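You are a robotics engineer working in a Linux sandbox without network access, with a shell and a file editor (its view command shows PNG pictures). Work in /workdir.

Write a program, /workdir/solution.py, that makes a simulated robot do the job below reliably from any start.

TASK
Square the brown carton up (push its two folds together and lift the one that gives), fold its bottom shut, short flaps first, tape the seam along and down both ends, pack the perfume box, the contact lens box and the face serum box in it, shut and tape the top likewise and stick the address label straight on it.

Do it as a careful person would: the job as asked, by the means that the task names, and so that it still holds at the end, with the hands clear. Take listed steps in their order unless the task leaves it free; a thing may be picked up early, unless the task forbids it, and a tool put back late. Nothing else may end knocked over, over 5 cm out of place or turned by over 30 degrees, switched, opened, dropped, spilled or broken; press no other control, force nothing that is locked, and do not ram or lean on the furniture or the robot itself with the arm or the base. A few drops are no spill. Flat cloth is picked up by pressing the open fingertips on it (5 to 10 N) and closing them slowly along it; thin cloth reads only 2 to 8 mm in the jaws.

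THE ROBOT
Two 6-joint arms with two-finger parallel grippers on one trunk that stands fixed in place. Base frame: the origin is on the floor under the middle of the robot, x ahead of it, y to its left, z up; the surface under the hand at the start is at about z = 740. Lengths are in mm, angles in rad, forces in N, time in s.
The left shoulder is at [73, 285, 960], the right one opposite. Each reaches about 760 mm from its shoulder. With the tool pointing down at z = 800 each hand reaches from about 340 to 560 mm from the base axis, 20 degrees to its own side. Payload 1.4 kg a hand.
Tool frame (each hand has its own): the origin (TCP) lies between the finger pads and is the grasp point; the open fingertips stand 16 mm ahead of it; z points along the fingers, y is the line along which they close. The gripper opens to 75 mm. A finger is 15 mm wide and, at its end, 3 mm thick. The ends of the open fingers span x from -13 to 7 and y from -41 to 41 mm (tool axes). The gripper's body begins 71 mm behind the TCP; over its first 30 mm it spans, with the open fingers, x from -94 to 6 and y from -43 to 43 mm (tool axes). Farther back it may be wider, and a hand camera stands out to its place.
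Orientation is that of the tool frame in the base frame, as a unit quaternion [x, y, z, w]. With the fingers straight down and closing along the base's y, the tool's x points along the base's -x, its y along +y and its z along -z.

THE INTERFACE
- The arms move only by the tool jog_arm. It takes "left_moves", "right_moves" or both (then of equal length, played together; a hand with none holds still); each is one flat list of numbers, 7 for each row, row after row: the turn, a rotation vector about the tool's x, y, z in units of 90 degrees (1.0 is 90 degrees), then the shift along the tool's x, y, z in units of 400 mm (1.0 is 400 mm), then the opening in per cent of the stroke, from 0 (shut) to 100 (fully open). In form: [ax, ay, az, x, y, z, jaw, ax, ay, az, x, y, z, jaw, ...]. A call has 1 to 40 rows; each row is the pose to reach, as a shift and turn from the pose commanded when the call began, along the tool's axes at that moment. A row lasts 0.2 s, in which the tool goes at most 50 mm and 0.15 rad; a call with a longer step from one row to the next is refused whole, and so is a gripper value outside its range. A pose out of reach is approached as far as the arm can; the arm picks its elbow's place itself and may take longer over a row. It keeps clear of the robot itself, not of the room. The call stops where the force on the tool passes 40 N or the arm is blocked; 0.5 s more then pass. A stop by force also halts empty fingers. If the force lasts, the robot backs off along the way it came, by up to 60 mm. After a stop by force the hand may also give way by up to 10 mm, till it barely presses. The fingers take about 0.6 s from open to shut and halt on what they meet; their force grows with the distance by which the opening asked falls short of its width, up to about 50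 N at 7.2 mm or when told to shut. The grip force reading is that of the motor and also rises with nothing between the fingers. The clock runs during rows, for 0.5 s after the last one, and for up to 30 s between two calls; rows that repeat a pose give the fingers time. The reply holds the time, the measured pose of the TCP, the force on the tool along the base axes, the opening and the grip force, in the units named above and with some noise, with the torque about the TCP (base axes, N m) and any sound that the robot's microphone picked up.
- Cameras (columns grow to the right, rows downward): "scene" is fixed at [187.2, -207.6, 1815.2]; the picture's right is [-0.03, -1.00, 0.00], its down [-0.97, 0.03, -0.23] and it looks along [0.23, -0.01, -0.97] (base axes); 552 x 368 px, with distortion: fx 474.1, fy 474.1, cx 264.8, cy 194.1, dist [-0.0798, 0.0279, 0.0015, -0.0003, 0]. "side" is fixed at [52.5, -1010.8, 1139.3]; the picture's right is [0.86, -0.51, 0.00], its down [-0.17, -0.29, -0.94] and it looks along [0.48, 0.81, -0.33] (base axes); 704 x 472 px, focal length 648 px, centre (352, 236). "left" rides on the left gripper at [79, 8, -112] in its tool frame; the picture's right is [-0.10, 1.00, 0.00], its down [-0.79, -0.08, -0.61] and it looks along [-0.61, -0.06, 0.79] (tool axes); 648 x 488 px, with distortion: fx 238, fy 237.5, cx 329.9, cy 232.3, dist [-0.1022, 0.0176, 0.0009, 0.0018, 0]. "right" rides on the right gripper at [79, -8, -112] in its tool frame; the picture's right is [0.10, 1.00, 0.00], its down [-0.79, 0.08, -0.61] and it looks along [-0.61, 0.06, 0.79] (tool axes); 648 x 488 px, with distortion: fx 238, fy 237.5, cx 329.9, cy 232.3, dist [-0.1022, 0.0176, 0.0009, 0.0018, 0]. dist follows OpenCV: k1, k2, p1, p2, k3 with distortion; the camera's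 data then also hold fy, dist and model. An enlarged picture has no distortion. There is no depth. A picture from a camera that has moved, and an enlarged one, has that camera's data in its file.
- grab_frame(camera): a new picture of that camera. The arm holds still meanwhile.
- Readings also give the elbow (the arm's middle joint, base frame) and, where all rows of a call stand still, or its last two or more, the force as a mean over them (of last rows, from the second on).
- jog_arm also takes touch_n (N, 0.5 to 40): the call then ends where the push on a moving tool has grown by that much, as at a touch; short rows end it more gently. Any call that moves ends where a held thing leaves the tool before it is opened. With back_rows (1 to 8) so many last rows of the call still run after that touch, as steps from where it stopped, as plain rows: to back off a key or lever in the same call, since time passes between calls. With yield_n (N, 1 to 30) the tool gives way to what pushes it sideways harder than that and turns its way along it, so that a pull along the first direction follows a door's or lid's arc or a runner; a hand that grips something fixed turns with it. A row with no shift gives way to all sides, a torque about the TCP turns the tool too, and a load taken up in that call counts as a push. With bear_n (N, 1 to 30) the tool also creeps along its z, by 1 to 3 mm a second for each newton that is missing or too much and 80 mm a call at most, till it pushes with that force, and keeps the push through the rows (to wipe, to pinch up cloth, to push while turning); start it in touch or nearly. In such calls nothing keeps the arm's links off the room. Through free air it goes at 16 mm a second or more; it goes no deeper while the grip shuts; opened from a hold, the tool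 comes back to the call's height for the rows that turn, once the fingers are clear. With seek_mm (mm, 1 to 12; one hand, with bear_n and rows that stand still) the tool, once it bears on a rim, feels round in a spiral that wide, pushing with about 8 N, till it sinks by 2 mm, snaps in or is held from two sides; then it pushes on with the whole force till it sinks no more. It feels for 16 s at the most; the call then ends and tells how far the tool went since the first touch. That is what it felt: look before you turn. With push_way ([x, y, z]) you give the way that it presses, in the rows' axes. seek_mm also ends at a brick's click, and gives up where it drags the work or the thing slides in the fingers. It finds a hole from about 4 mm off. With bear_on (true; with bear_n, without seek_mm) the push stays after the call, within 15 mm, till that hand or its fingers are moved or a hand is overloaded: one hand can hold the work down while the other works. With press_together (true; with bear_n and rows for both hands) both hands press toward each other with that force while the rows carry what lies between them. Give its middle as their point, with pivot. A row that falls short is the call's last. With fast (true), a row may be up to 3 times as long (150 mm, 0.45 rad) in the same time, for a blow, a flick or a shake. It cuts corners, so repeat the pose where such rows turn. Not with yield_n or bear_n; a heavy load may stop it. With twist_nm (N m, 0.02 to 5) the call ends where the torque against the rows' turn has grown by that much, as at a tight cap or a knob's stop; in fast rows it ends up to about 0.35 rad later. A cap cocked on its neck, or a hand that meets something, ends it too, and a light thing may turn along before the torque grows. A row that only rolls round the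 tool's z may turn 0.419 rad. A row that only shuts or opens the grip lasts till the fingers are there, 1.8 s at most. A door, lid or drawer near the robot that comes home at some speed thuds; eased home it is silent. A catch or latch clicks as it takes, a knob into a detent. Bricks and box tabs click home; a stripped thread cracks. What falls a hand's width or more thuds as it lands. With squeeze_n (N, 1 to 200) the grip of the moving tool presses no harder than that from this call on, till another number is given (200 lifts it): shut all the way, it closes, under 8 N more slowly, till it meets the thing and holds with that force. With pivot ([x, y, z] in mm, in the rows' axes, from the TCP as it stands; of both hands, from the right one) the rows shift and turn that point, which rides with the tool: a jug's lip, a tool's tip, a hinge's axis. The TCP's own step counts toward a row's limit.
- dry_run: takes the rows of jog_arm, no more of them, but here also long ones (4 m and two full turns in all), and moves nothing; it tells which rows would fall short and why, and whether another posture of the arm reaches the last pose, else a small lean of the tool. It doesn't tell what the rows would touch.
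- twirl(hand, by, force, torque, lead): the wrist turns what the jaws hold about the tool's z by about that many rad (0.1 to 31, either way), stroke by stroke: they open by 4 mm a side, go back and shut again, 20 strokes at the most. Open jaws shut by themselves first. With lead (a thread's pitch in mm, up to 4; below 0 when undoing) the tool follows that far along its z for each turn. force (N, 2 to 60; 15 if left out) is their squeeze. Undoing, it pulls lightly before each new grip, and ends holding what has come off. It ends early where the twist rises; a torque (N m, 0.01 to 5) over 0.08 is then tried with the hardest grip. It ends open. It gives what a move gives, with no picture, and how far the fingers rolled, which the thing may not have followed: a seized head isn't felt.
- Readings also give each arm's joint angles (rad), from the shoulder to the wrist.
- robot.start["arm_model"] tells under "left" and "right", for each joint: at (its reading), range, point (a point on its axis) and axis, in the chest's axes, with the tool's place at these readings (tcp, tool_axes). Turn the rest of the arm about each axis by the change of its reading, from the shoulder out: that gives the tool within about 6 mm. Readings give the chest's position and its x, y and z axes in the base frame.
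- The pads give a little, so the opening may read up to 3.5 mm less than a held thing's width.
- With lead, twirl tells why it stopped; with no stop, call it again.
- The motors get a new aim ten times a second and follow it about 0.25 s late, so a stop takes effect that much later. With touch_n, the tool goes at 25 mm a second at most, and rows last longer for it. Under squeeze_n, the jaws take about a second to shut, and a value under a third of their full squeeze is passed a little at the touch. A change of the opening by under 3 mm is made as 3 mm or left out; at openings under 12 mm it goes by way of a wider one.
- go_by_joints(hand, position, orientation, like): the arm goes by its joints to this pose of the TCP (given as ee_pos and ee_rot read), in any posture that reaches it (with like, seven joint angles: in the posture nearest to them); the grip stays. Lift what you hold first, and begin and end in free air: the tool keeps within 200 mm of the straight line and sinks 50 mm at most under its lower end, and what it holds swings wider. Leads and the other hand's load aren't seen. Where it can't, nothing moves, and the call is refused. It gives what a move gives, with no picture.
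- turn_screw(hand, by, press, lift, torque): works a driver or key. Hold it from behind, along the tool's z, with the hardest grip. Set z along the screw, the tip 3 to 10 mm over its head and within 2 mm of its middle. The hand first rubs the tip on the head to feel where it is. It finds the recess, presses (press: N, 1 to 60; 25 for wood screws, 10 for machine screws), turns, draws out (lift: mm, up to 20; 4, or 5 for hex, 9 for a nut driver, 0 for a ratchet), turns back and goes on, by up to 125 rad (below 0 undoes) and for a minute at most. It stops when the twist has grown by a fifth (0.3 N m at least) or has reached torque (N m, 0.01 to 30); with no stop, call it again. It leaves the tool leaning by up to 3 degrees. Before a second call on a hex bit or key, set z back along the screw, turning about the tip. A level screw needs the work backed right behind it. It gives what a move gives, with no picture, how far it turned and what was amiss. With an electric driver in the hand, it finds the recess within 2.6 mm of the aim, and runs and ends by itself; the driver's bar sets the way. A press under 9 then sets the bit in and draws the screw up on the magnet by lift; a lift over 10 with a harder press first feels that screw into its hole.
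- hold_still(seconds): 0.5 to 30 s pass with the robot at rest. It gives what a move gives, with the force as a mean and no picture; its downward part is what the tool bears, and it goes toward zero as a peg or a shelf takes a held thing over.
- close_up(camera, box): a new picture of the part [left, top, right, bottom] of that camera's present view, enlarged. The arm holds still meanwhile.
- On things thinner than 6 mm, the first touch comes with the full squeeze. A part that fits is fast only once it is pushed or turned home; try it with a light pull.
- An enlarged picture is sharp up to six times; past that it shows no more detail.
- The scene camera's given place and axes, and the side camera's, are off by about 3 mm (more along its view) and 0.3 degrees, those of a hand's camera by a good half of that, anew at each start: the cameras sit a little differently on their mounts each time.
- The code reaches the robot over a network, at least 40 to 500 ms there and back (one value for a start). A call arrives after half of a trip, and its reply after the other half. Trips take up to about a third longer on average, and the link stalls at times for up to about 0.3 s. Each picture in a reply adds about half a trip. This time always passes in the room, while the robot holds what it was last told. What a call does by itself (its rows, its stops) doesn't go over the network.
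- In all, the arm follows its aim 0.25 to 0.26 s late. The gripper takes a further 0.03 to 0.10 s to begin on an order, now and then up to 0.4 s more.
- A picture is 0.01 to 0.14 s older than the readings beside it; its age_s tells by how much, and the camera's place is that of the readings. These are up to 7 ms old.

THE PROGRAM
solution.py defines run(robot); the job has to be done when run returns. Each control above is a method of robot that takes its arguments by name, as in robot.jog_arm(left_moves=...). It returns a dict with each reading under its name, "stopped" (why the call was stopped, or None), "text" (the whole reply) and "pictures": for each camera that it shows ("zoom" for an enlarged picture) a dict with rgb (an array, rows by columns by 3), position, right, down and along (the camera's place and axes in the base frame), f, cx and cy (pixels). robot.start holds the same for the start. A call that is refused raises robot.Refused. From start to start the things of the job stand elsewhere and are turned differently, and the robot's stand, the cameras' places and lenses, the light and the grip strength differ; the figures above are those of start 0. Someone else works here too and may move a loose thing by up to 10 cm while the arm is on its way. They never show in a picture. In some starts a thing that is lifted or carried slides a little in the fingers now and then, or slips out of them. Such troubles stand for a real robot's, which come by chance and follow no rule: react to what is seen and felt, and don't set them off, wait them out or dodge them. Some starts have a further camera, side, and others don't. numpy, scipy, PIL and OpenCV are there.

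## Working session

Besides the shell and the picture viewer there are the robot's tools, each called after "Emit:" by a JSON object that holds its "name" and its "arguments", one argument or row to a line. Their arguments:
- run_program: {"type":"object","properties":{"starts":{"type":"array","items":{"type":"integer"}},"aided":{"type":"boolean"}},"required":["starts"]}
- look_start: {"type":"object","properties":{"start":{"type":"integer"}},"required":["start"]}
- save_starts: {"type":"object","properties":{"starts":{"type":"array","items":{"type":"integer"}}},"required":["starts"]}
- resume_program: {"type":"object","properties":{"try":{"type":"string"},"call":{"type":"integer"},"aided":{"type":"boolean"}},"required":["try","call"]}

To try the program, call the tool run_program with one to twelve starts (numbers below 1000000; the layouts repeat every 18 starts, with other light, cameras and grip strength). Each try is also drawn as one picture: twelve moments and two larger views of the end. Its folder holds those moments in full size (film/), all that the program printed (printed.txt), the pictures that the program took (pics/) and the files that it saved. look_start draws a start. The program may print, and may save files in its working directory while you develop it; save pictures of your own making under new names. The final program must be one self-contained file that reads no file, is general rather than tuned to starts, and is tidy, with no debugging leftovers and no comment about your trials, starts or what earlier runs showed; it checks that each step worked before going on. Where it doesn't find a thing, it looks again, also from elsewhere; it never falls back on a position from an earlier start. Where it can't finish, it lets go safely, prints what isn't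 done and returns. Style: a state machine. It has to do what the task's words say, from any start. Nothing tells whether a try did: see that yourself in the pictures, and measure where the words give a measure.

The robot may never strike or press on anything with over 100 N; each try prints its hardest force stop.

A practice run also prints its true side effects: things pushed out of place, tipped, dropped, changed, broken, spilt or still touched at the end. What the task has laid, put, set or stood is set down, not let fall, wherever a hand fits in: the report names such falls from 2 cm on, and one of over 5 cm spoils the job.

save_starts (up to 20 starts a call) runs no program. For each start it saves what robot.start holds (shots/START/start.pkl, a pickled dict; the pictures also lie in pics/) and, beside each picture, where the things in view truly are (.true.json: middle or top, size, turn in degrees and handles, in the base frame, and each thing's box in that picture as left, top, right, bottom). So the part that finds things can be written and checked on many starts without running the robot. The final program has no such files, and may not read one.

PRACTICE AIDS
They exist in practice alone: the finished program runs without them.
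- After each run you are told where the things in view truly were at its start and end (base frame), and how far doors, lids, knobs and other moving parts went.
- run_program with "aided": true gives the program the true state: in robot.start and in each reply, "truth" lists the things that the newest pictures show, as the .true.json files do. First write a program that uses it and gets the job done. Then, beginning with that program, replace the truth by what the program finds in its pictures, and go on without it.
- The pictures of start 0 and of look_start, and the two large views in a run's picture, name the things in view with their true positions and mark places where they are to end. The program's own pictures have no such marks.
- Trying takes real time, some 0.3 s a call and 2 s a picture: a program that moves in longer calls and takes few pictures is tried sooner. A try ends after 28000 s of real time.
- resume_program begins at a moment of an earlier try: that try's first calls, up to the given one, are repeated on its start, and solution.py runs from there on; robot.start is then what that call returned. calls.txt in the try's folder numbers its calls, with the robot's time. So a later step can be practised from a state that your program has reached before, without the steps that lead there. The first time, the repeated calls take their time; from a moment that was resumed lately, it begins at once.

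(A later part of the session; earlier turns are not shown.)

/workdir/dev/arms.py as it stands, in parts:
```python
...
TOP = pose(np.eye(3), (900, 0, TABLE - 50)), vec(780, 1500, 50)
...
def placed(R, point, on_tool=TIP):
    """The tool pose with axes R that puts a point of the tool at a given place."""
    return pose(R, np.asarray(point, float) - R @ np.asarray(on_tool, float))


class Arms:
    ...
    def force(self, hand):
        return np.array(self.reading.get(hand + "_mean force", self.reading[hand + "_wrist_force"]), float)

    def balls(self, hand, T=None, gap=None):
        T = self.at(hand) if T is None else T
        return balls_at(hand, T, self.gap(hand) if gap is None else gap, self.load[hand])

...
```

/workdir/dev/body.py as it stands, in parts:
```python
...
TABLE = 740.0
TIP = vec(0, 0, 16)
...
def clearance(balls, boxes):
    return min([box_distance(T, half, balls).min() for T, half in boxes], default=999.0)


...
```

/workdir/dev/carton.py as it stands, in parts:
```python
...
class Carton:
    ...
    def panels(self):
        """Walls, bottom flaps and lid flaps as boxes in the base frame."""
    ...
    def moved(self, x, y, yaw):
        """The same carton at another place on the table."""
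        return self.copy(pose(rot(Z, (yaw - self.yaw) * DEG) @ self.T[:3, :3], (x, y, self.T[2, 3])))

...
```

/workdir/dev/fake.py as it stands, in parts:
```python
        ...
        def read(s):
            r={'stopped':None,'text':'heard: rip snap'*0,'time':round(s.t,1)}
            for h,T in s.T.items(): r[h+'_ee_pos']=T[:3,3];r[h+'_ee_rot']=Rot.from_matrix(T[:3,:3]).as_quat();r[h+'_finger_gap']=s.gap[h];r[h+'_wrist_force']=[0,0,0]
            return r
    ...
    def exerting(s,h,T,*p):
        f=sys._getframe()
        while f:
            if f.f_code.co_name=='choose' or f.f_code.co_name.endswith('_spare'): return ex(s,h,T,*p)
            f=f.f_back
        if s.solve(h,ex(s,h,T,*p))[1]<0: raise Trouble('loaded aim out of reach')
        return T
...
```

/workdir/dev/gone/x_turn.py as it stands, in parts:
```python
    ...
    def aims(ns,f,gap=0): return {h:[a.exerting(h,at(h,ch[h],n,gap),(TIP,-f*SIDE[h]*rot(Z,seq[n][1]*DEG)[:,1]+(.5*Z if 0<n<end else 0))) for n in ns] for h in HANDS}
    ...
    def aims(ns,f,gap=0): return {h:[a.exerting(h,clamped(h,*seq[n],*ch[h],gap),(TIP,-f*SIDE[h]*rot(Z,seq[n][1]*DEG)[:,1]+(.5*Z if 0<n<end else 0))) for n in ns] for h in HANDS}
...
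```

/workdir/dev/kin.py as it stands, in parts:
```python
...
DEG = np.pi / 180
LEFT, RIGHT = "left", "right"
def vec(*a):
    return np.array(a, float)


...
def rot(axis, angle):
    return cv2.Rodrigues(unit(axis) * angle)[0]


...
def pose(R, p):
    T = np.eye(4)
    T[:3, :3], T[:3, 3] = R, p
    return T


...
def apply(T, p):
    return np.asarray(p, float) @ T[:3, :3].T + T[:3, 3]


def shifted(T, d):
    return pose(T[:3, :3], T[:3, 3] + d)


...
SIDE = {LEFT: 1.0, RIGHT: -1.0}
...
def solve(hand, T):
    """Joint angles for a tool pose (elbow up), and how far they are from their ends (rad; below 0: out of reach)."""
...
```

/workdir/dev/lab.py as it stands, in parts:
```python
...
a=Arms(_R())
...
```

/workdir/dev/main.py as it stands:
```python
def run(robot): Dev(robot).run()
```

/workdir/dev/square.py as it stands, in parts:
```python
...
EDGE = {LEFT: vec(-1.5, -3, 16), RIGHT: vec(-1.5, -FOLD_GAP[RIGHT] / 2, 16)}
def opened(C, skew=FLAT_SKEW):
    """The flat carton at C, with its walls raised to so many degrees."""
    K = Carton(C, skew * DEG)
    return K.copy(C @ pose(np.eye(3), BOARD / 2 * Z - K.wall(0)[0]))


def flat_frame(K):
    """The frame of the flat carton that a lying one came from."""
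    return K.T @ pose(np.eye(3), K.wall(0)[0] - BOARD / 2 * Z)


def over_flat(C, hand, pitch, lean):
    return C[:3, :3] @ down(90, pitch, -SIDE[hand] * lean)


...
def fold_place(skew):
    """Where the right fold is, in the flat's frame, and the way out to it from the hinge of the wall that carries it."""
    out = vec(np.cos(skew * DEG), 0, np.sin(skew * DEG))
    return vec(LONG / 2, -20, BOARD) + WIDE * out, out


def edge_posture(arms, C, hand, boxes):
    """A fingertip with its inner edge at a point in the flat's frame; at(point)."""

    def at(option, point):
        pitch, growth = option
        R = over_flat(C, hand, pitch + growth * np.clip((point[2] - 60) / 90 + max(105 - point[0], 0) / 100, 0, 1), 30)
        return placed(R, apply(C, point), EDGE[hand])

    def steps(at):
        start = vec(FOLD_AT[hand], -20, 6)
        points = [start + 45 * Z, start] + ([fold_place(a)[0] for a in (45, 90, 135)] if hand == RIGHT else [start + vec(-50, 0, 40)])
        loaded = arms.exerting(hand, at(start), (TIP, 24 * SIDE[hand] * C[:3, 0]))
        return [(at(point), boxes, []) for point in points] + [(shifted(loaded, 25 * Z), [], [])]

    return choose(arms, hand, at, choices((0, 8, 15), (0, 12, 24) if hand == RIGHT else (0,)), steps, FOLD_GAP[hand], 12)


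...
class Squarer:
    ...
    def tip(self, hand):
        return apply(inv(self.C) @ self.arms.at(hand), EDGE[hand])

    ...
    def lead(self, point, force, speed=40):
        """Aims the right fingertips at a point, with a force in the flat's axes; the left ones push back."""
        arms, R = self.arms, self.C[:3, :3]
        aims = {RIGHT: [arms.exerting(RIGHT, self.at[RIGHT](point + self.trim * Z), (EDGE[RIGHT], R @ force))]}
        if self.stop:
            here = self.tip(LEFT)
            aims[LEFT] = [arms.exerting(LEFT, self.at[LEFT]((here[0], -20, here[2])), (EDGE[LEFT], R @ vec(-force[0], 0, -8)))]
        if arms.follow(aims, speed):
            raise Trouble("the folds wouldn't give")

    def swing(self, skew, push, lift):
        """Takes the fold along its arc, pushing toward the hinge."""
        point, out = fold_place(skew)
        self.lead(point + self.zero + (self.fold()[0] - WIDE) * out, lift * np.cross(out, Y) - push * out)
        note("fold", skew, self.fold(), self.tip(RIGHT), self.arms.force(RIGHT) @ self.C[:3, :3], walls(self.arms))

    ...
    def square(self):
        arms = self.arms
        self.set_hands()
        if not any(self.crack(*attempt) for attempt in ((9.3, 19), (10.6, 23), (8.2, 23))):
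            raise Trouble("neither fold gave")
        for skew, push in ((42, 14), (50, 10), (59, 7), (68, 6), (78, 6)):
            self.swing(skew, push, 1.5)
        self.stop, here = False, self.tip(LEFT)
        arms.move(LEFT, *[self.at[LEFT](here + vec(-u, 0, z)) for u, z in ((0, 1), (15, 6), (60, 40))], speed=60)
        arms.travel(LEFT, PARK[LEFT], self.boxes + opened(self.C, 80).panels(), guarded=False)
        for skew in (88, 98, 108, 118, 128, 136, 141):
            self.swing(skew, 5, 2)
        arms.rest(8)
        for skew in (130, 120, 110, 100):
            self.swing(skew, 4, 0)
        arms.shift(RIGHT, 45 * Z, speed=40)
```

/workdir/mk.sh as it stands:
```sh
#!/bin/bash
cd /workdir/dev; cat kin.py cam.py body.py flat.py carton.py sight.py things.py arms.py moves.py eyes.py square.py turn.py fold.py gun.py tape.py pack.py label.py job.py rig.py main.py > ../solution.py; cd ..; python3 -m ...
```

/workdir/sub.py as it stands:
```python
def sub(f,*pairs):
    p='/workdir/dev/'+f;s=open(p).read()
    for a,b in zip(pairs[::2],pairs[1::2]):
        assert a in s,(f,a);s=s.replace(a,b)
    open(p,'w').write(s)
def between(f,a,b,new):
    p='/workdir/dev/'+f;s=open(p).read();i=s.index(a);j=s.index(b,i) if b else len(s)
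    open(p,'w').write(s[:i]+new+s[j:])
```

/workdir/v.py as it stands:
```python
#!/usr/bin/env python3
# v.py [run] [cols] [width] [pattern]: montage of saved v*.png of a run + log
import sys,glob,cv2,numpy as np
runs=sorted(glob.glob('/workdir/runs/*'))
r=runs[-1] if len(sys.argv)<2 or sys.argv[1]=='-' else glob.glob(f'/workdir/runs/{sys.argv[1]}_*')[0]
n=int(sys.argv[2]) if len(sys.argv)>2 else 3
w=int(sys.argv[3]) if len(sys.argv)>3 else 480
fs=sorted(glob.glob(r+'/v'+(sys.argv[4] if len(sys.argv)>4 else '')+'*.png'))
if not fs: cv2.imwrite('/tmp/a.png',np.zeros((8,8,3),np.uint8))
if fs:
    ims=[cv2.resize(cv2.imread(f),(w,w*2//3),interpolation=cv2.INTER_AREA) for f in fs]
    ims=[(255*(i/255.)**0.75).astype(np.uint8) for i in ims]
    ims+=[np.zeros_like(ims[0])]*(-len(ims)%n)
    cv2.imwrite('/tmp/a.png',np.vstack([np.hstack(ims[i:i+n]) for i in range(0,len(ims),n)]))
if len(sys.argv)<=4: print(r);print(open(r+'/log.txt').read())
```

```bash
cd /workdir; ls runs/071_start8 | head -30; sed -n 85,135p runs/071_start8/calls.txt | cut -c1-60 | awk 'NR%4==0'
```

```text
calibrate_21.ck
calibrate_38.ck
calibrate_4.ck
calls.txt
clear_table_49.ck
film
film.png
find_flat_0.ck
lay_ready_66.ck
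log.txt
pics
printed.txt
see001.pkl
see004.pkl
see007.pkl
see010.pkl
see013.pkl
see016.pkl
solution.py
square_68.ck
stand_up_142.ck
stand_up_154.ck
stand_up_166.ck
stand_up_178.ck
stand_up_190.ck
stand_up_202.ck
v001_see.png
v002_trouble.png
v003_trouble.png
v004_see.png
88 120.3 s jog_arm
92 124.4 s jog_arm
96 126.8 s jog_arm
100 129.3 s jog_arm
104 131.7 s jog_arm
108 134.5 s jog_arm
112 137.9 s jog_arm
116 146.5 s jog_arm
120 150.1 s jog_arm
124 153.7 s jog_arm
128 156.5 s jog_arm
132 166.8 s grab_frame
```

```bash
cd /workdir && cat dev/lab.py && cat > /tmp/t.py <<'E'
exec(open('dev/lab.py').read())
for x,y,yaw in((380,-183,8),(320,-125,0),(440,-240,16)):
  C=flat_frame(opened(pose(rot(Z,-np.pi/2),(0,0,TABLE))).moved(x,y,yaw))
  for lean in (30,38,45):
    for pitch in (0,):
      T=placed(over_flat(C,LEFT,pitch,lean),apply(C,(-109,-20,3)),EDGE[LEFT])
      b=a.balls(LEFT,T,0); far=np.linalg.norm(b[:,:3]-apply(T,TIP),axis=1)>25
      print(x,y,lean,round(a.solve(LEFT,T)[1]/DEG),[round(clearance(b[far],opened(C,s).panels())) for s in(80,90,95,100,105)],round(clearance(b[far],[TOP])))
E
python3 /tmp/t.py
```

```text
"""offline: all modules, ideal arms"""
import os,sys,types,numpy as np
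os.makedirs('/tmp/fake',exist_ok=True);_d=os.getcwd();os.chdir('/tmp/fake')
_src=open('/workdir/solution.py').read()
exec(compile(_src,'solution.py','exec'),globals());os.chdir(_d)
import pickle,json,glob
class _R: start=pickle.load(open('/workdir/shots/8/start.pkl','rb'))
a=Arms(_R())
def truth(i):
    T={}
    for f in glob.glob(f'/workdir/shots/{i}/pics/*.true.json'):
        for t in json.load(open(f))['things']: T[t['name']]=t
    return T
380 -183 30 52 [9, 6, 0, -8, -13] 13
380 -183 38 47 [11, 8, 7, 5, -3] 10
380 -183 45 43 [12, 10, 9, 8, 6] 8
320 -125 30 41 [9, 6, 0, -8, -13] 13
320 -125 38 38 [11, 8, 7, 5, -3] 10
320 -125 45 36 [12, 10, 9, 8, 6] 8
440 -240 30 59 [9, 6, 0, -8, -13] 13
440 -240 38 58 [11, 8, 7, 5, -3] 10
440 -240 45 54 [12, 10, 9, 8, 6] 8
```

```bash
cd /workdir && cat > /tmp/e.py <<'E'
from sub import *
sub('square','''    """A fingertip with its inner edge at a point in the flat's frame; at(point)."""

    def at(option, point):
        pitch, growth = option
        R = over_flat(C, hand, pitch + growth * np.clip((point[2] - 60) / 90 + max(105 - point[0], 0) / 100, 0, 1), 30)''','''    """A fingertip with its inner edge at a point in the flat's frame; at(point, lean)."""

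    def at(option, point, lean=30):
        pitch, growth = option
        R = over_flat(C, hand, pitch + growth * np.clip((point[2] - 60) / 90 + max(105 - point[0], 0) / 100, 0, 1), lean)''',
'''        points = [start + 45 * Z, start] + ([fold_place(a)[0] for a in (45, 90, 135)] if hand == RIGHT else [start + vec(-50, 0, 40)])
        loaded = arms.exerting(hand, at(start), (TIP, 24 * SIDE[hand] * C[:3, 0]))
        return [(at(point), boxes, []) for point in points] + [(shifted(loaded, 25 * Z), [], [])]''','''        later = [at(fold_place(a)[0]) for a in (45, 90, 135)] if hand == RIGHT else [at(start + d, 42) for d in (0, vec(-40, 0, 40))]
        loaded = arms.exerting(hand, at(start), (TIP, 24 * SIDE[hand] * C[:3, 0]))
        return [(T, boxes, []) for T in (at(start + 45 * Z), at(start), *later)] + [(shifted(loaded, 25 * Z), [], [])]''',
'''            here = self.tip(LEFT)
            aims[LEFT] = [arms.exerting(LEFT, self.at[LEFT]((here[0], -20, here[2])), (EDGE[LEFT], R @ vec(-force[0], 0, -8)))]''','''            here, lean = self.tip(LEFT), np.interp(point[0], (110, 190), (42, 30))
            aims[LEFT] = [arms.exerting(LEFT, self.at[LEFT]((here[0], -20, here[2]), lean), (EDGE[LEFT], R @ vec(-force[0], 0, -8)))]''',
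'''((42, 14), (50, 10), (59, 7), (68, 6), (78, 6)):''','''((42, 14), (50, 10), (59, 8), (68, 8), (77, 8), (86, 9), (95, 10)):''',
'''self.at[LEFT](here + vec(-u, 0, z)) for u, z in ((0, 1), (15, 6), (60, 40))]''','''self.at[LEFT](here + vec(-u, 0, z), 42) for u, z in ((0, 1), (15, 6), (50, 40))]''',
'''opened(self.C, 80).panels(), guarded=False)
        for skew in (88, 98, 108, 118, 128, 136, 141):
            self.swing(skew, 5, 2)''','''opened(self.C, 98).panels(), guarded=False)
        for skew, push in ((103, 8), (111, 6), (119, 5), (127, 4), (134, 4), (139, 4)):
            self.swing(skew, push, 2)''',
'''            self.swing(skew, 4, 0)
        arms.shift''','''            self.swing(skew, 3, 0)
        arms.shift''')
E
python3 /tmp/e.py; sed -i 's/    return \[round(t\[.now.\] if .back. not in k else 180-t\[.now.\]) for k,t in T.items() if k.endswith(.wall.)\]\[:1\],.*/    return [round(t["now"] if "back" not in k else 180-t["now"]) for k,t in T.items() if k.endswith("wall")][:1]+[round(t["centre"][1]) for k,t in T.items() if k=="brown carton inside top"]/' dev/rig.py; tail -3 dev/rig.py; echo "def run(robot): Dev(robot,'tape',('071_start8',68)).run()" > dev/main.py; ./mk.sh
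```

```text
    if not r.truth: return
    r.grab_frame(camera='scene');T={t['name']:t for t in r.truth}
    return [round(t["now"] if "back" not in k else 180-t["now"]) for k,t in T.items() if k.endswith("wall")][:1]+[round(t["centre"][1]) for k,t in T.items() if k=="brown carton inside top"]Traceback (most recent call last):
  File "/tmp/e.py", line 2, in <module>
    sub('square','''    """A fingertip with its inner edge at a point in the flat's frame; at(point)."""
    ~~~^^^^^^^^^^^^^^^^^^^^^^^^^^^^^^^^^^^^^^^^^^^^^^^^^^^^^^^^^^^^^^^^^^^^^^^^^^^^^^^^^^^^^^^^^^^^^^^^^
    
    
    ...<23 lines>...
            arms.shift''','''            self.swing(skew, 3, 0)
            ^^^^^^^^^^^^^^^^^^^^^^^^^^^^^^^^^^^^^^^^^^^^^^^^^^^
            arms.shift''')
            ^^^^^^^^^^^^^^
  File "/workdir/sub.py", line 2, in sub
    p='/workdir/dev/'+f;s=open(p).read()
                          ~~~~^^^
FileNotFoundError: [Errno 2] No such file or directory: '/workdir/dev/square'
```

Emit:
{"name": "resume_program", "arguments": {
  "try": "071_start8",
  "call": 68,
  "aided": true
}}

```text
start 8: the program ran to its end; ended at 352 s after 139 calls; force stops 0; side effects: none; picture: runs/072_start8/film.png
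truly, at the start (base frame, mm): brown carton middle [340.0, -108.0, 742.0], turned -79.0 degrees; perfume box middle [357.0, 194.0, 758.0], turned 119.0 degrees; brown carton inside top [296.0, -117.0, 818.0], turned -79.0 degrees; contact lens box middle [272.0, 184.0, 753.0], turned 95.0 degrees; face serum box middle [526.0, 264.0, 757.0], turned -100.0 degrees; address label middle [535.0, 101.0, 815.0], turned -118.0 degrees; brown carton left wall middle [334.0, -79.0, 748.0], turned to 2.0 degrees (shut 90.0, open 0.0); brown carton left bottom flap middle [251.0, -96.0, 748.0], turned to 0.0 degrees (shut 90.0, open 0.0); brown carton front bottom flap middle [253.0, -126.0, 742.0], turned to 0.0 degrees (shut 90.0, open 0.0); brown carton left top flap middle [417.0, -62.0, 748.0], turned to 0.0 degrees (shut 90.0, open 0.0); brown carton back wall middle [370.0, -255.0, 751.0], turned to 178.0 degrees (shut 90.0, open 0.0); brown carton front top flap middle [427.0, -91.0, 742.0], turned to 0.0 degrees (shut 90.0, open 0.0); brown carton back bottom flap middle [283.0, -273.0, 751.0], turned to 0.0 degrees (shut 90.0, open 0.0); brown carton right wall middle [376.0, -285.0, 744.0], turned to 2.0 degrees (shut 90.0, open 0.0); brown carton right bottom flap middle [293.0, -302.0, 744.0], turned to -0.0 degrees (shut 90.0, open 0.0); brown carton back top flap middle [457.0, -238.0, 751.0], turned to 0.0 degrees (shut 90.0, open 0.0)
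truly, at the end (base frame, mm): brown carton middle [312.0, -43.0, 742.0], turned -82.0 degrees; perfume box middle [357.0, 194.0, 758.0], turned 119.0 degrees; brown carton inside top [268.0, -49.0, 818.0], turned -82.0 degrees; contact lens box middle [272.0, 184.0, 753.0], turned 95.0 degrees; face serum box middle [526.0, 264.0, 757.0], turned -100.0 degrees; address label middle [535.0, 101.0, 815.0], turned -118.0 degrees; red tape gun middle [450.0, -497.0, 769.0], turned 32.0 degrees; brown carton right bottom flap middle [253.0, -228.0, 771.0], turned to 0.5 degrees (shut 90.0, open 0.0); brown carton back bottom flap middle [244.0, -192.0, 804.0], turned to 0.0 degrees (shut 90.0, open 0.0)
truly, parts that move: brown carton left wall turns from 90 (shut) to 0 (open) degrees: 2 at the start, 2 to 80 on the way, 22.8 at the end; brown carton left bottom flap turns from 90 (shut) to 0 (open) degrees: 0 at the start, 0 to 0.1 on the way, 0.1 at the end; brown carton front bottom flap turns from 90 (shut) to 0 (open) degrees: 0 at the start, 0 to 0.4 on the way, 0.4 at the end; brown carton left top flap turns from 90 (shut) to 0 (open) degrees: 0 at the start, 0 to 0.1 on the way, 0.1 at the end; brown carton back wall turns from 90 (shut) to 0 (open) degrees: 178 at the start, 100 to 178 on the way, 157.2 at the end; brown carton front top flap turns from 90 (shut) to 0 (open) degrees: 0 at the start, 0 to 0.1 on the way, 0.1 at the end; brown carton back bottom flap turns from 90 (shut) to 0 (open) degrees: 0 at the start, 0 to 0 on the way, 0 at the end; brown carton right wall turns from 90 (shut) to 0 (open) degrees: 2 at the start, 2 to 80 on the way, 22.8 at the end
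stand_up: no room to take the carton by a flap
stand_up: no room to take the carton by a flap
stand_up: no room to take the carton by a flap
stand_up: no room to take the carton by a flap
stand_up: no room to take the carton by a flap
stand_up: I didn't manage to stand the carton up
Not done: taping the bottom, packing the face serum box, packing the contact lens box, packing the perfume box, taping the top, the label
```

```bash
cd /workdir && cat sub.py && sed -i "s#p='/workdir/dev/'+f;#p='/workdir/dev/'+f.replace('.py','')+'.py';#g" sub.py && python3 /tmp/e.py && ./mk.sh && grep -c "np.interp(point" solution.py
```

```text
def sub(f,*pairs):
    p='/workdir/dev/'+f;s=open(p).read()
    for a,b in zip(pairs[::2],pairs[1::2]):
        assert a in s,(f,a);s=s.replace(a,b)
    open(p,'w').write(s)
def between(f,a,b,new):
    p='/workdir/dev/'+f;s=open(p).read();i=s.index(a);j=s.index(b,i) if b else len(s)
    open(p,'w').write(s[:i]+new+s[j:])
1
```

Emit:
{"name": "resume_program", "arguments": {
  "try": "071_start8",
  "call": 68,
  "aided": true
}}

```text
start 8: the program ran to its end; ended at 405 s after 184 calls; force stops 0; side effects: none; picture: runs/073_start8/film.png
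truly, at the start (base frame, mm): brown carton middle [340.0, -108.0, 742.0], turned -79.0 degrees; perfume box middle [357.0, 194.0, 758.0], turned 119.0 degrees; brown carton inside top [296.0, -117.0, 818.0], turned -79.0 degrees; contact lens box middle [272.0, 184.0, 753.0], turned 95.0 degrees; face serum box middle [526.0, 264.0, 757.0], turned -100.0 degrees; address label middle [535.0, 101.0, 815.0], turned -118.0 degrees; brown carton left wall middle [334.0, -79.0, 748.0], turned to 2.0 degrees (shut 90.0, open 0.0); brown carton left bottom flap middle [251.0, -96.0, 748.0], turned to 0.0 degrees (shut 90.0, open 0.0); brown carton front bottom flap middle [253.0, -126.0, 742.0], turned to 0.0 degrees (shut 90.0, open 0.0); brown carton left top flap middle [417.0, -62.0, 748.0], turned to 0.0 degrees (shut 90.0, open 0.0); brown carton back wall middle [370.0, -255.0, 751.0], turned to 178.0 degrees (shut 90.0, open 0.0); brown carton front top flap middle [427.0, -91.0, 742.0], turned to 0.0 degrees (shut 90.0, open 0.0); brown carton back bottom flap middle [283.0, -273.0, 751.0], turned to 0.0 degrees (shut 90.0, open 0.0); brown carton right wall middle [376.0, -285.0, 744.0], turned to 2.0 degrees (shut 90.0, open 0.0); brown carton right bottom flap middle [293.0, -302.0, 744.0], turned to -0.0 degrees (shut 90.0, open 0.0); brown carton back top flap middle [457.0, -238.0, 751.0], turned to 0.0 degrees (shut 90.0, open 0.0)
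truly, at the end (base frame, mm): brown carton middle [244.0, -141.0, 866.0], turned -67.0 degrees; perfume box middle [357.0, 194.0, 758.0], turned 119.0 degrees; brown carton inside top [315.0, -110.0, 911.0], turned -67.0 degrees; contact lens box middle [272.0, 184.0, 753.0], turned 95.0 degrees; face serum box middle [526.0, 264.0, 757.0], turned -100.0 degrees; address label middle [535.0, 101.0, 815.0], turned -118.0 degrees; red tape gun middle [450.0, -497.0, 769.0], turned 32.0 degrees; brown carton right bottom flap middle [363.0, -237.0, 951.0], turned to 0.0 degrees (shut 90.0, open 0.0); brown carton right wall middle [363.0, -237.0, 866.0], turned to 67.6 degrees (shut 90.0, open 0.0)
truly, parts that move: brown carton left wall turns from 90 (shut) to 0 (open) degrees: 2 at the start, 2 to 135 on the way, 67.6 at the end; brown carton left bottom flap turns from 90 (shut) to 0 (open) degrees: 0 at the start, 0 to 0.4 on the way, 0.4 at the end; brown carton front bottom flap turns from 90 (shut) to 0 (open) degrees: 0 at the start, 0 to 0.2 on the way, 0.2 at the end; brown carton left top flap turns from 90 (shut) to 0 (open) degrees: 0 at the start, 0 to 0 on the way, 0 at the end; brown carton back wall turns from 90 (shut) to 0 (open) degrees: 178 at the start, 45 to 178 on the way, 112.4 at the end; brown carton front top flap turns from 90 (shut) to 0 (open) degrees: 0 at the start, 0 to 1.4 on the way, 1 at the end; brown carton back bottom flap turns from 90 (shut) to 0 (open) degrees: 0 at the start, -13.4 to 0.8 on the way, 0.7 at the end; brown carton right wall turns from 90 (shut) to 0 (open) degrees: 2 at the start, 2 to 135 on the way, 67.6 at the end
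fold_shorts: I can't make out how the carton stands
fold_shorts: no room to hold the carton
fold_shorts: no room to hold the carton
fold_shorts: no room to hold the carton
fold_shorts: I didn't manage to fold the right short flap of the bottom
Not done: taping the bottom, packing the face serum box, packing the contact lens box, packing the perfume box, taping the top, the label
```

```bash
cd /workdir && ./v.py - 4 400 | cut -c1-170 | sed -n 10,60p; cat dev/turn.py
```

```text
  . fold 35 [151.9  32. ] [214.1 -16.1  86.9] [12.   0.2  2.8] [33]
  . fold 42 [152.8  39. ] [204.  -16.6 102.5] [11.2  2.6  1.7] [40]
  . fold 50 [153.1  47.2] [189.3 -17.  118.7] [7.8 2.1 2.2] [49]
  . fold 59 [153.2  56.3] [170.3 -16.8 133.8] [ 5.9 -0.2  0.8] [58]
  . fold 68 [152.7  65.5] [148.6 -16.6 145.3] [7.1 2.5 6.6] [68]
  . fold 77 [151.8  75.6] [123.1 -16.2 153.4] [4.8 4.  6.8] [79]
  . fold 86 [151.1  85.7] [ 96.6 -16.  157.1] [3.7 3.6 9. ] [89]
  . fold 95 [150.1  94.6] [ 73.2 -15.8 156.1] [2.3 4.7 7.4] [99]
  . fold 103 [149.7 103.1] [ 51.2 -15.8 152.2] [1.7 3.5 6.6] [106]
  . fold 111 [145.2 109.6] [ 36.6 -18.8 143.2] [ 2.  -4.4  2.1] [110]
  . fold 119 [143.7 118.4] [ 16.7 -18.6 132.8] [1.4 3.5 3.1] [119]
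  . fold 127 [143.1 126.6] [ -0.1 -18.8 121.3] [1.3 1.3 3.5] [127]
  . fold 134 [141.6 133.7] [-12.6 -18.7 108.7] [ 1.1 -2.8  2.1] [135]
  . fold 139 [145.  136.7] [-20.4 -18.4 105.8] [ 7.7 -0.7 22.7] [135]
  . fold 130 [143.2 130.5] [ -7.8 -20.7 115.3] [-0.8  0.5 -1.6] [131]
  . fold 120 [141.8 120.6] [ 13.  -21.3 128.4] [-2.1  0.9  0.4] [122]
  . fold 110 [142.2 110.9] [ 34.4 -22.  139.3] [-1.5  0.1 -0.7] [113]
  . fold 100 [142.9 100.8] [ 58.5 -23.2 146.8] [-3.3 -5.7  1. ] [104]
  . seen 335 -69 L yaw 10 skew 82 [0 0 0 0] 0.89
  . seen 336 -68 L yaw 10 skew 82 [0 0 0 0] 0.89
    true rb=-0
stand_up n=143 t=176 cpu=6
  . place 380 -140 S yaw -8 skew 82 [0 0 0 0] -2.3
  . by flap right [50 25 20  1] 1.6
  . seen 382 -142 S yaw -8 skew 84 [51  1  3  1] 0.85
    true rb=-0 rt=-0 rw=84
stand_up n=154 t=236 cpu=108
  . place 340 -140 S yaw 4 skew 84 [51  1  3  1] -14.9
  . seen 341 -138 S yaw 6 skew 84 [68  1  2  1] 0.81
    true rb=-0 rt=-0 rw=84
  . seen 341 -139 S yaw 5 skew 84 [74  1  3  1] 0.82
    true rb=-0 rt=-0 rw=84
  . seen 332 -141 S yaw 15 skew 84 [74  8 10 13] 0.42
  . seen 332 -140 S yaw 15 skew 84 [74  7 10 14] 0.41
  . seen 332 -140 S yaw 15 skew 84 [76  7 10 14] 0.41
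!! fold_shorts I can't make out how the carton stands ['bring', 'see', 'see'] 204
  . TROUBLE fold_shorts I can't make out how the carton stands
  . seen 324 -139 S yaw 23 skew 68 [96  1  2  1] 0.76
    true rb=0 rw=68
fold_shorts n=215 t=338 cpu=143
  . place 320 -185 S yaw 4 skew 68 [96  1  2  1] -39.5
!! fold_shorts no room to hold the carton ['fold_shorts', 'need'] 215
  . TROUBLE fold_shorts no room to hold the carton
  . seen 324 -139 S yaw 23 skew 68 [96  1  2  1] 0.75
    true rb=0 rw=68
fold_shorts n=226 t=338 cpu=156
  . place 320 -185 S yaw 4 skew 68 [96  1  2  1] -39.5
!! fold_shorts no room to hold the carton ['fold_shorts', 'need'] 226
  . TROUBLE fold_shorts no room to hold the carton
  . seen 324 -139 S yaw 24 skew 67 [96  1  2  1] 0.75
    true rb=0 rw=68

# ---------------------------------------------------------------- carrying the carton between the fingertips

TIP_CORNERS = np.array([(x, y, 16) for x in (-8, 5) for y in (-3, 3)], float)
CLAMP = 12.0


def on_end_wall(hand, point, yaw, lean, way, gap=0, roll=0):
    """Shut fingertips at the hand's end of the carton, on the axis through a point."""
    far, left = rot(Z, yaw * DEG + 1e-9).T[:2]
    own = SIDE[hand] * left
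    away = own * np.cos(way * DEG) - far * np.sin(way * DEG)
    R = rot(left, roll * DEG + 1e-9) @ leaning(away, lean, np.cross(Z, away) * SIDE[hand])
    corner = TIP_CORNERS[np.argmax(TIP_CORNERS @ R.T @ (1e-3 * R[:, 0] - own))]
    return placed(R, point + own * (HALF[0] + gap), corner)


def clamping(arms, hand, T, yaw, force):
    return arms.exerting(hand, T, (TIP, -force * SIDE[hand] * rot(Z, yaw * DEG + 1e-9)[:, 1]))


def carry_way(K, N):
    """Where the fingertips' axis goes, as (point, yaw), and where the carton is meanwhile."""
    stations = [(K, 0)] + [(K.moved(*(K.middle + s * (N.middle - K.middle))[:2], K.yaw + s * (N.yaw - K.yaw)), 22)
                           for s in (0, 0.5, 1)] + [(N, 0)]
    return [(M.middle + (34 + up) * Z, M.yaw, M.copy(shifted(M.T, up * Z))) for M, up in stations]


def carry_posture(arms, K, N, hand, boxes):
    """at(station, gap) for carrying the carton from K to N."""
    way = carry_way(K, N)

    def at(option, n, gap=0):
        return on_end_wall(hand, *way[n][:2], *option, gap)

    def steps(at):
        return ([(at(n, 22), boxes + way[n][2].panels(), []) for n in (0, -1)]
                + [(at(n), boxes, way[n][2].panels()) for n in (0, 2, -1)]
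                + [(clamping(arms, hand, at(n), way[n][1], CLAMP), [], []) for n in (1, -2)])

    return choose(arms, hand, at, choices((48, 42, 55, 62), (15, 0, 30, 45, -15)), steps, 0, 8)


def carry_spare(arms, K, N, boxes):
    room = min(carton_room(M, boxes) for _, _, M in carry_way(K, N)[2:])
    return min(room - 3, *(carry_posture(arms, K, N, h, boxes).spare - 2 for h in HANDS))


def carry(arms, K, N, boxes):
    """Lifts the carton a little between the two hands and sets it down as N."""
    way = carry_way(K, N)
    at = {h: need(carry_posture(arms, K, N, h, boxes), "carry the carton") for h in HANDS}

    def go(stations, force, speed, gap=0):
        arms.follow({h: [clamping(arms, h, at[h](n, gap), way[n][1], force) for n in stations] for h in HANDS}, speed, 0.4)

    for hand in HANDS:
        arms.grip(hand, 0, squeeze_n=200)
        arms.travel(hand, at[hand](0, 22), boxes + K.panels(), keep=12)
    go([0], 0, 40)
    go([0], CLAMP, 30)
    go([1], CLAMP, 100)
    go([2, 3], CLAMP, 80)
    go([4], CLAMP, 40)
    go([4], 0, 40)
    go([4], 0, 50, 22)

# ---------------------------------------------------------------- standing the open carton up by a flap

HOOK_BEND = 22.0


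def stood_up(K):
    """The lying carton with its near end turned up."""
    return K.set_down(turned(K.T, K.left, np.pi / 2, K.middle))


def flap_way(K, N, pitch):
    """The carton's states, as (carton, bend of the pinched flap): tipped on its far edge by a finger, then carried."""
    if K.lying:
        end = -int(np.sign(K.T[:3, 1] @ K.far))
        crease, _, way, out = K.flap(-end, K.facing(-Z))
        edge, tilt = apply(K.T, crease + FLAP * way + BOARD / 2 * out), max(pitch - HOOK_BEND, 1)
        hooked = [(K.copy(turned(K.T, K.left, a * DEG + 1e-9, edge)), a - pitch) for a in (0, tilt / 2, tilt)]
    else:
        hooked, tilt = [(K, 0)] * 3, 90
    way = []
    for s in (0.02, 0.12, 0.25, 0.4, 0.55, 0.7, 0.85, 1):
        M = K.set_down(blend(hooked[-1][0].T, N.T, s))
        way.append((M.copy(shifted(M.T, 9 * Z)), min(0, tilt + s * (90 - tilt) - pitch)))
    return hooked + way + [(N, 0)]


def flap_posture(arms, K, N, hand, boxes):
    """A pinch on a long flap that takes the carton from K to N; at(station, back)."""
    end, i = N.upper, N.facing(N.far if K.lying else -N.far)
    ways = {pitch: flap_way(K, N, pitch) for pitch in ((30, 40, 50) if K.lying else (0,))}
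    rooms = {pitch: min(carton_room(M, boxes) for M, _ in way[2:]) for pitch, way in ways.items()}

    def at(option, n, back=0):
        pitch, lean, aside, flip = option
        M, bend = ways[pitch][n]
        angle = K.flaps[end][i] + (bend * DEG if n > 2 else 0)
        crease, along, way, out = M.flap(end, i, angle)
        rim = crease + way * FLAP
        _, _, way, out = M.flap(end, i, K.flaps[end][i] + bend * DEG)
        own = along * np.sign(M.T[:3, :3] @ along @ K.left) * SIDE[hand]
        z = -way * np.cos(lean * DEG) - own * np.sin(lean * DEG)
        under = (20, 28, 28)[n] if n < 3 and K.lying else 0
        return M.T @ placed(frame(z, flip * own), rim + way * (back - 28) + own * aside + out * under)

    def steps(at):
        stations = [(0, 55)] + [(n, 0) for n in (0, 2, 4, 6, 8, 10, 11)] + [(11, 45)]
        return [(at(n, back), boxes, ways[at.args[0][0]][n][0].without((end, i))) for n, back in stations]

    options = choices([p for p in ways if rooms[p] > 3], (35, 45, 25, 55), (40, 55, 20), (1, -1))
    return choose(arms, hand, at, options, steps, 50, 10)


def flap_spare(arms, K, N, boxes):
    return max(flap_posture(arms, K, N, h, boxes).spare for h in HANDS) - 2


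def carry_by_flap(arms, K, N, boxes):
    """Takes the open carton by a long flap and stands it down as N."""
    postures = {h: flap_posture(arms, K, N, h, boxes) for h in HANDS}
    hand = max(HANDS, key=lambda h: postures[h].spare)
    at = need(postures[hand], "take the carton by a flap")
    note("by flap", hand, at.args[0], postures[hand].spare)
    arms.grip(hand, 60, squeeze_n=200)
    arms.travel(hand, at(0, 55), boxes + K.panels(), keep=10)
    arms.move(hand, at(0), at(1), at(2), speed=50)
    arms.grip(hand, 0, squeeze_n=30)
    if not 0.6 < arms.gap(hand) < 6:
        raise Trouble(f"the {hand} hand didn't get hold of the flap")
    if arms.move(hand, *[at(n) for n in range(3, 11)], speed=70, spin=0.4):
        raise Trouble("the carton left the hand or met something")
    arms.move(hand, at(11), speed=25)
    arms.grip(hand, 40, squeeze_n=200)
    arms.move(hand, at(11, 45), speed=60)

# ---------------------------------------------------------------- turning the carton over

HUB, HUB_ASIDE, SWING_HEIGHT = 35.0, 8.0, TABLE + 160


def turned_over(K):
    """The carton where it is, standing on its bottom."""
    x, y = K.left * np.sign(K.T[1, 0]), Z
    return K.set_down(pose(np.column_stack([x, y, np.cross(x, y)]), K.middle))


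def swing_way(K, N):
    """Where the fingertips' axis goes, as (point, yaw, share of the way)."""
    first = K.middle + HUB * K.T[:3, 1] + HUB_ASIDE * K.far
    last = N.middle + HUB * Z - HUB_ASIDE * N.far
    hanging = last - 35 * N.far + 25 * Z
    high = [vec(*p[:2], SWING_HEIGHT) for p in (first, (first + hanging) / 2, hanging)]
    return ([(first, K.yaw, 0)] + [(high[0], K.yaw, 0)] * 3
            + [(high[1], (K.yaw + N.yaw) / 2, 0.5), (high[2], N.yaw, 1), (hanging, N.yaw, 1), (last, N.yaw, 1)])


def swing_posture(arms, K, N, hand, boxes):
    """at(station, gap) for letting the carton swing round between corners of the fingertips."""
    way = swing_way(K, N)

    def at(option, n, gap=0):
        lean, first, last = option
        point, yaw, share = way[n]
        if hand == LEFT and n < 3:
            return on_end_wall(hand, point, yaw, lean, 0, gap, -25 if n == 2 else 0)
        return on_end_wall(hand, point, yaw, lean, first + (last - first) * share, gap)

    def steps(at):
        drums = [[block(*point[:2], yaw * DEG + 1e-9, (280, 2 * HALF[0], 300))] for point, yaw, _ in way]
        return ([(at(0, 22), boxes + K.panels(), []), (at(7, 22), boxes + N.panels(), [])]
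                + [(at(n), boxes, drums[n]) for n in range(8)]
                + [(clamping(arms, hand, at(n), way[n][1], CLAMP), [], []) for n in (0, 2, 7)])

    return choose(arms, hand, at, choices((48, 42, 55), (20, 30, 45), (30, 20, 45)), steps, 0, 8)


def swing_spare(arms, K, N, boxes):
    point, yaw, _ = swing_way(K, N)[1]
    rim = [np.r_[point + 128 * (np.cos(a) * K.far - np.sin(a) * Z) + s * K.left, 2]
           for a in np.linspace(0, np.pi, 13) for s in np.linspace(-HALF[0], HALF[0], 6)]
    return min(clearance(np.array(rim), boxes + BODY) - 5, *(swing_posture(arms, K, N, h, boxes).spare - 2 for h in HANDS))


def swing(arms, K, N, boxes):
    """Lifts the carton on an axis near its lid, so that its own weight turns the bottom down, and sets it down as N."""
    way = swing_way(K, N)
    at = {h: need(swing_posture(arms, K, N, h, boxes), "turn the carton over") for h in HANDS}

    def go(stations, force, speed, gap=0):
        arms.follow({h: [clamping(arms, h, at[h](n, gap), way[n][1], force) for n in stations] for h in HANDS}, speed, 0.35)
        note("swing", stations, force, *[arms.miss(h, at[h](stations[-1], gap)) for h in HANDS])

    for hand in HANDS:
        arms.grip(hand, 0, squeeze_n=200)
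        arms.travel(hand, at[hand](0, 22), boxes + K.panels(), keep=12)
    go([0], 0, 40)
    go([0], CLAMP, 30)
    go([1], CLAMP, 150)
    go([2], CLAMP, 60)
    go([3], CLAMP * 0.6, 60)
    arms.rest(1.5)
    go([4, 5], CLAMP * 0.6, 80)
    arms.rest(1.5)
    go([6, 7], CLAMP, 50)
    go([7], 0, 40)
    go([7], 0, 50, 22)
```

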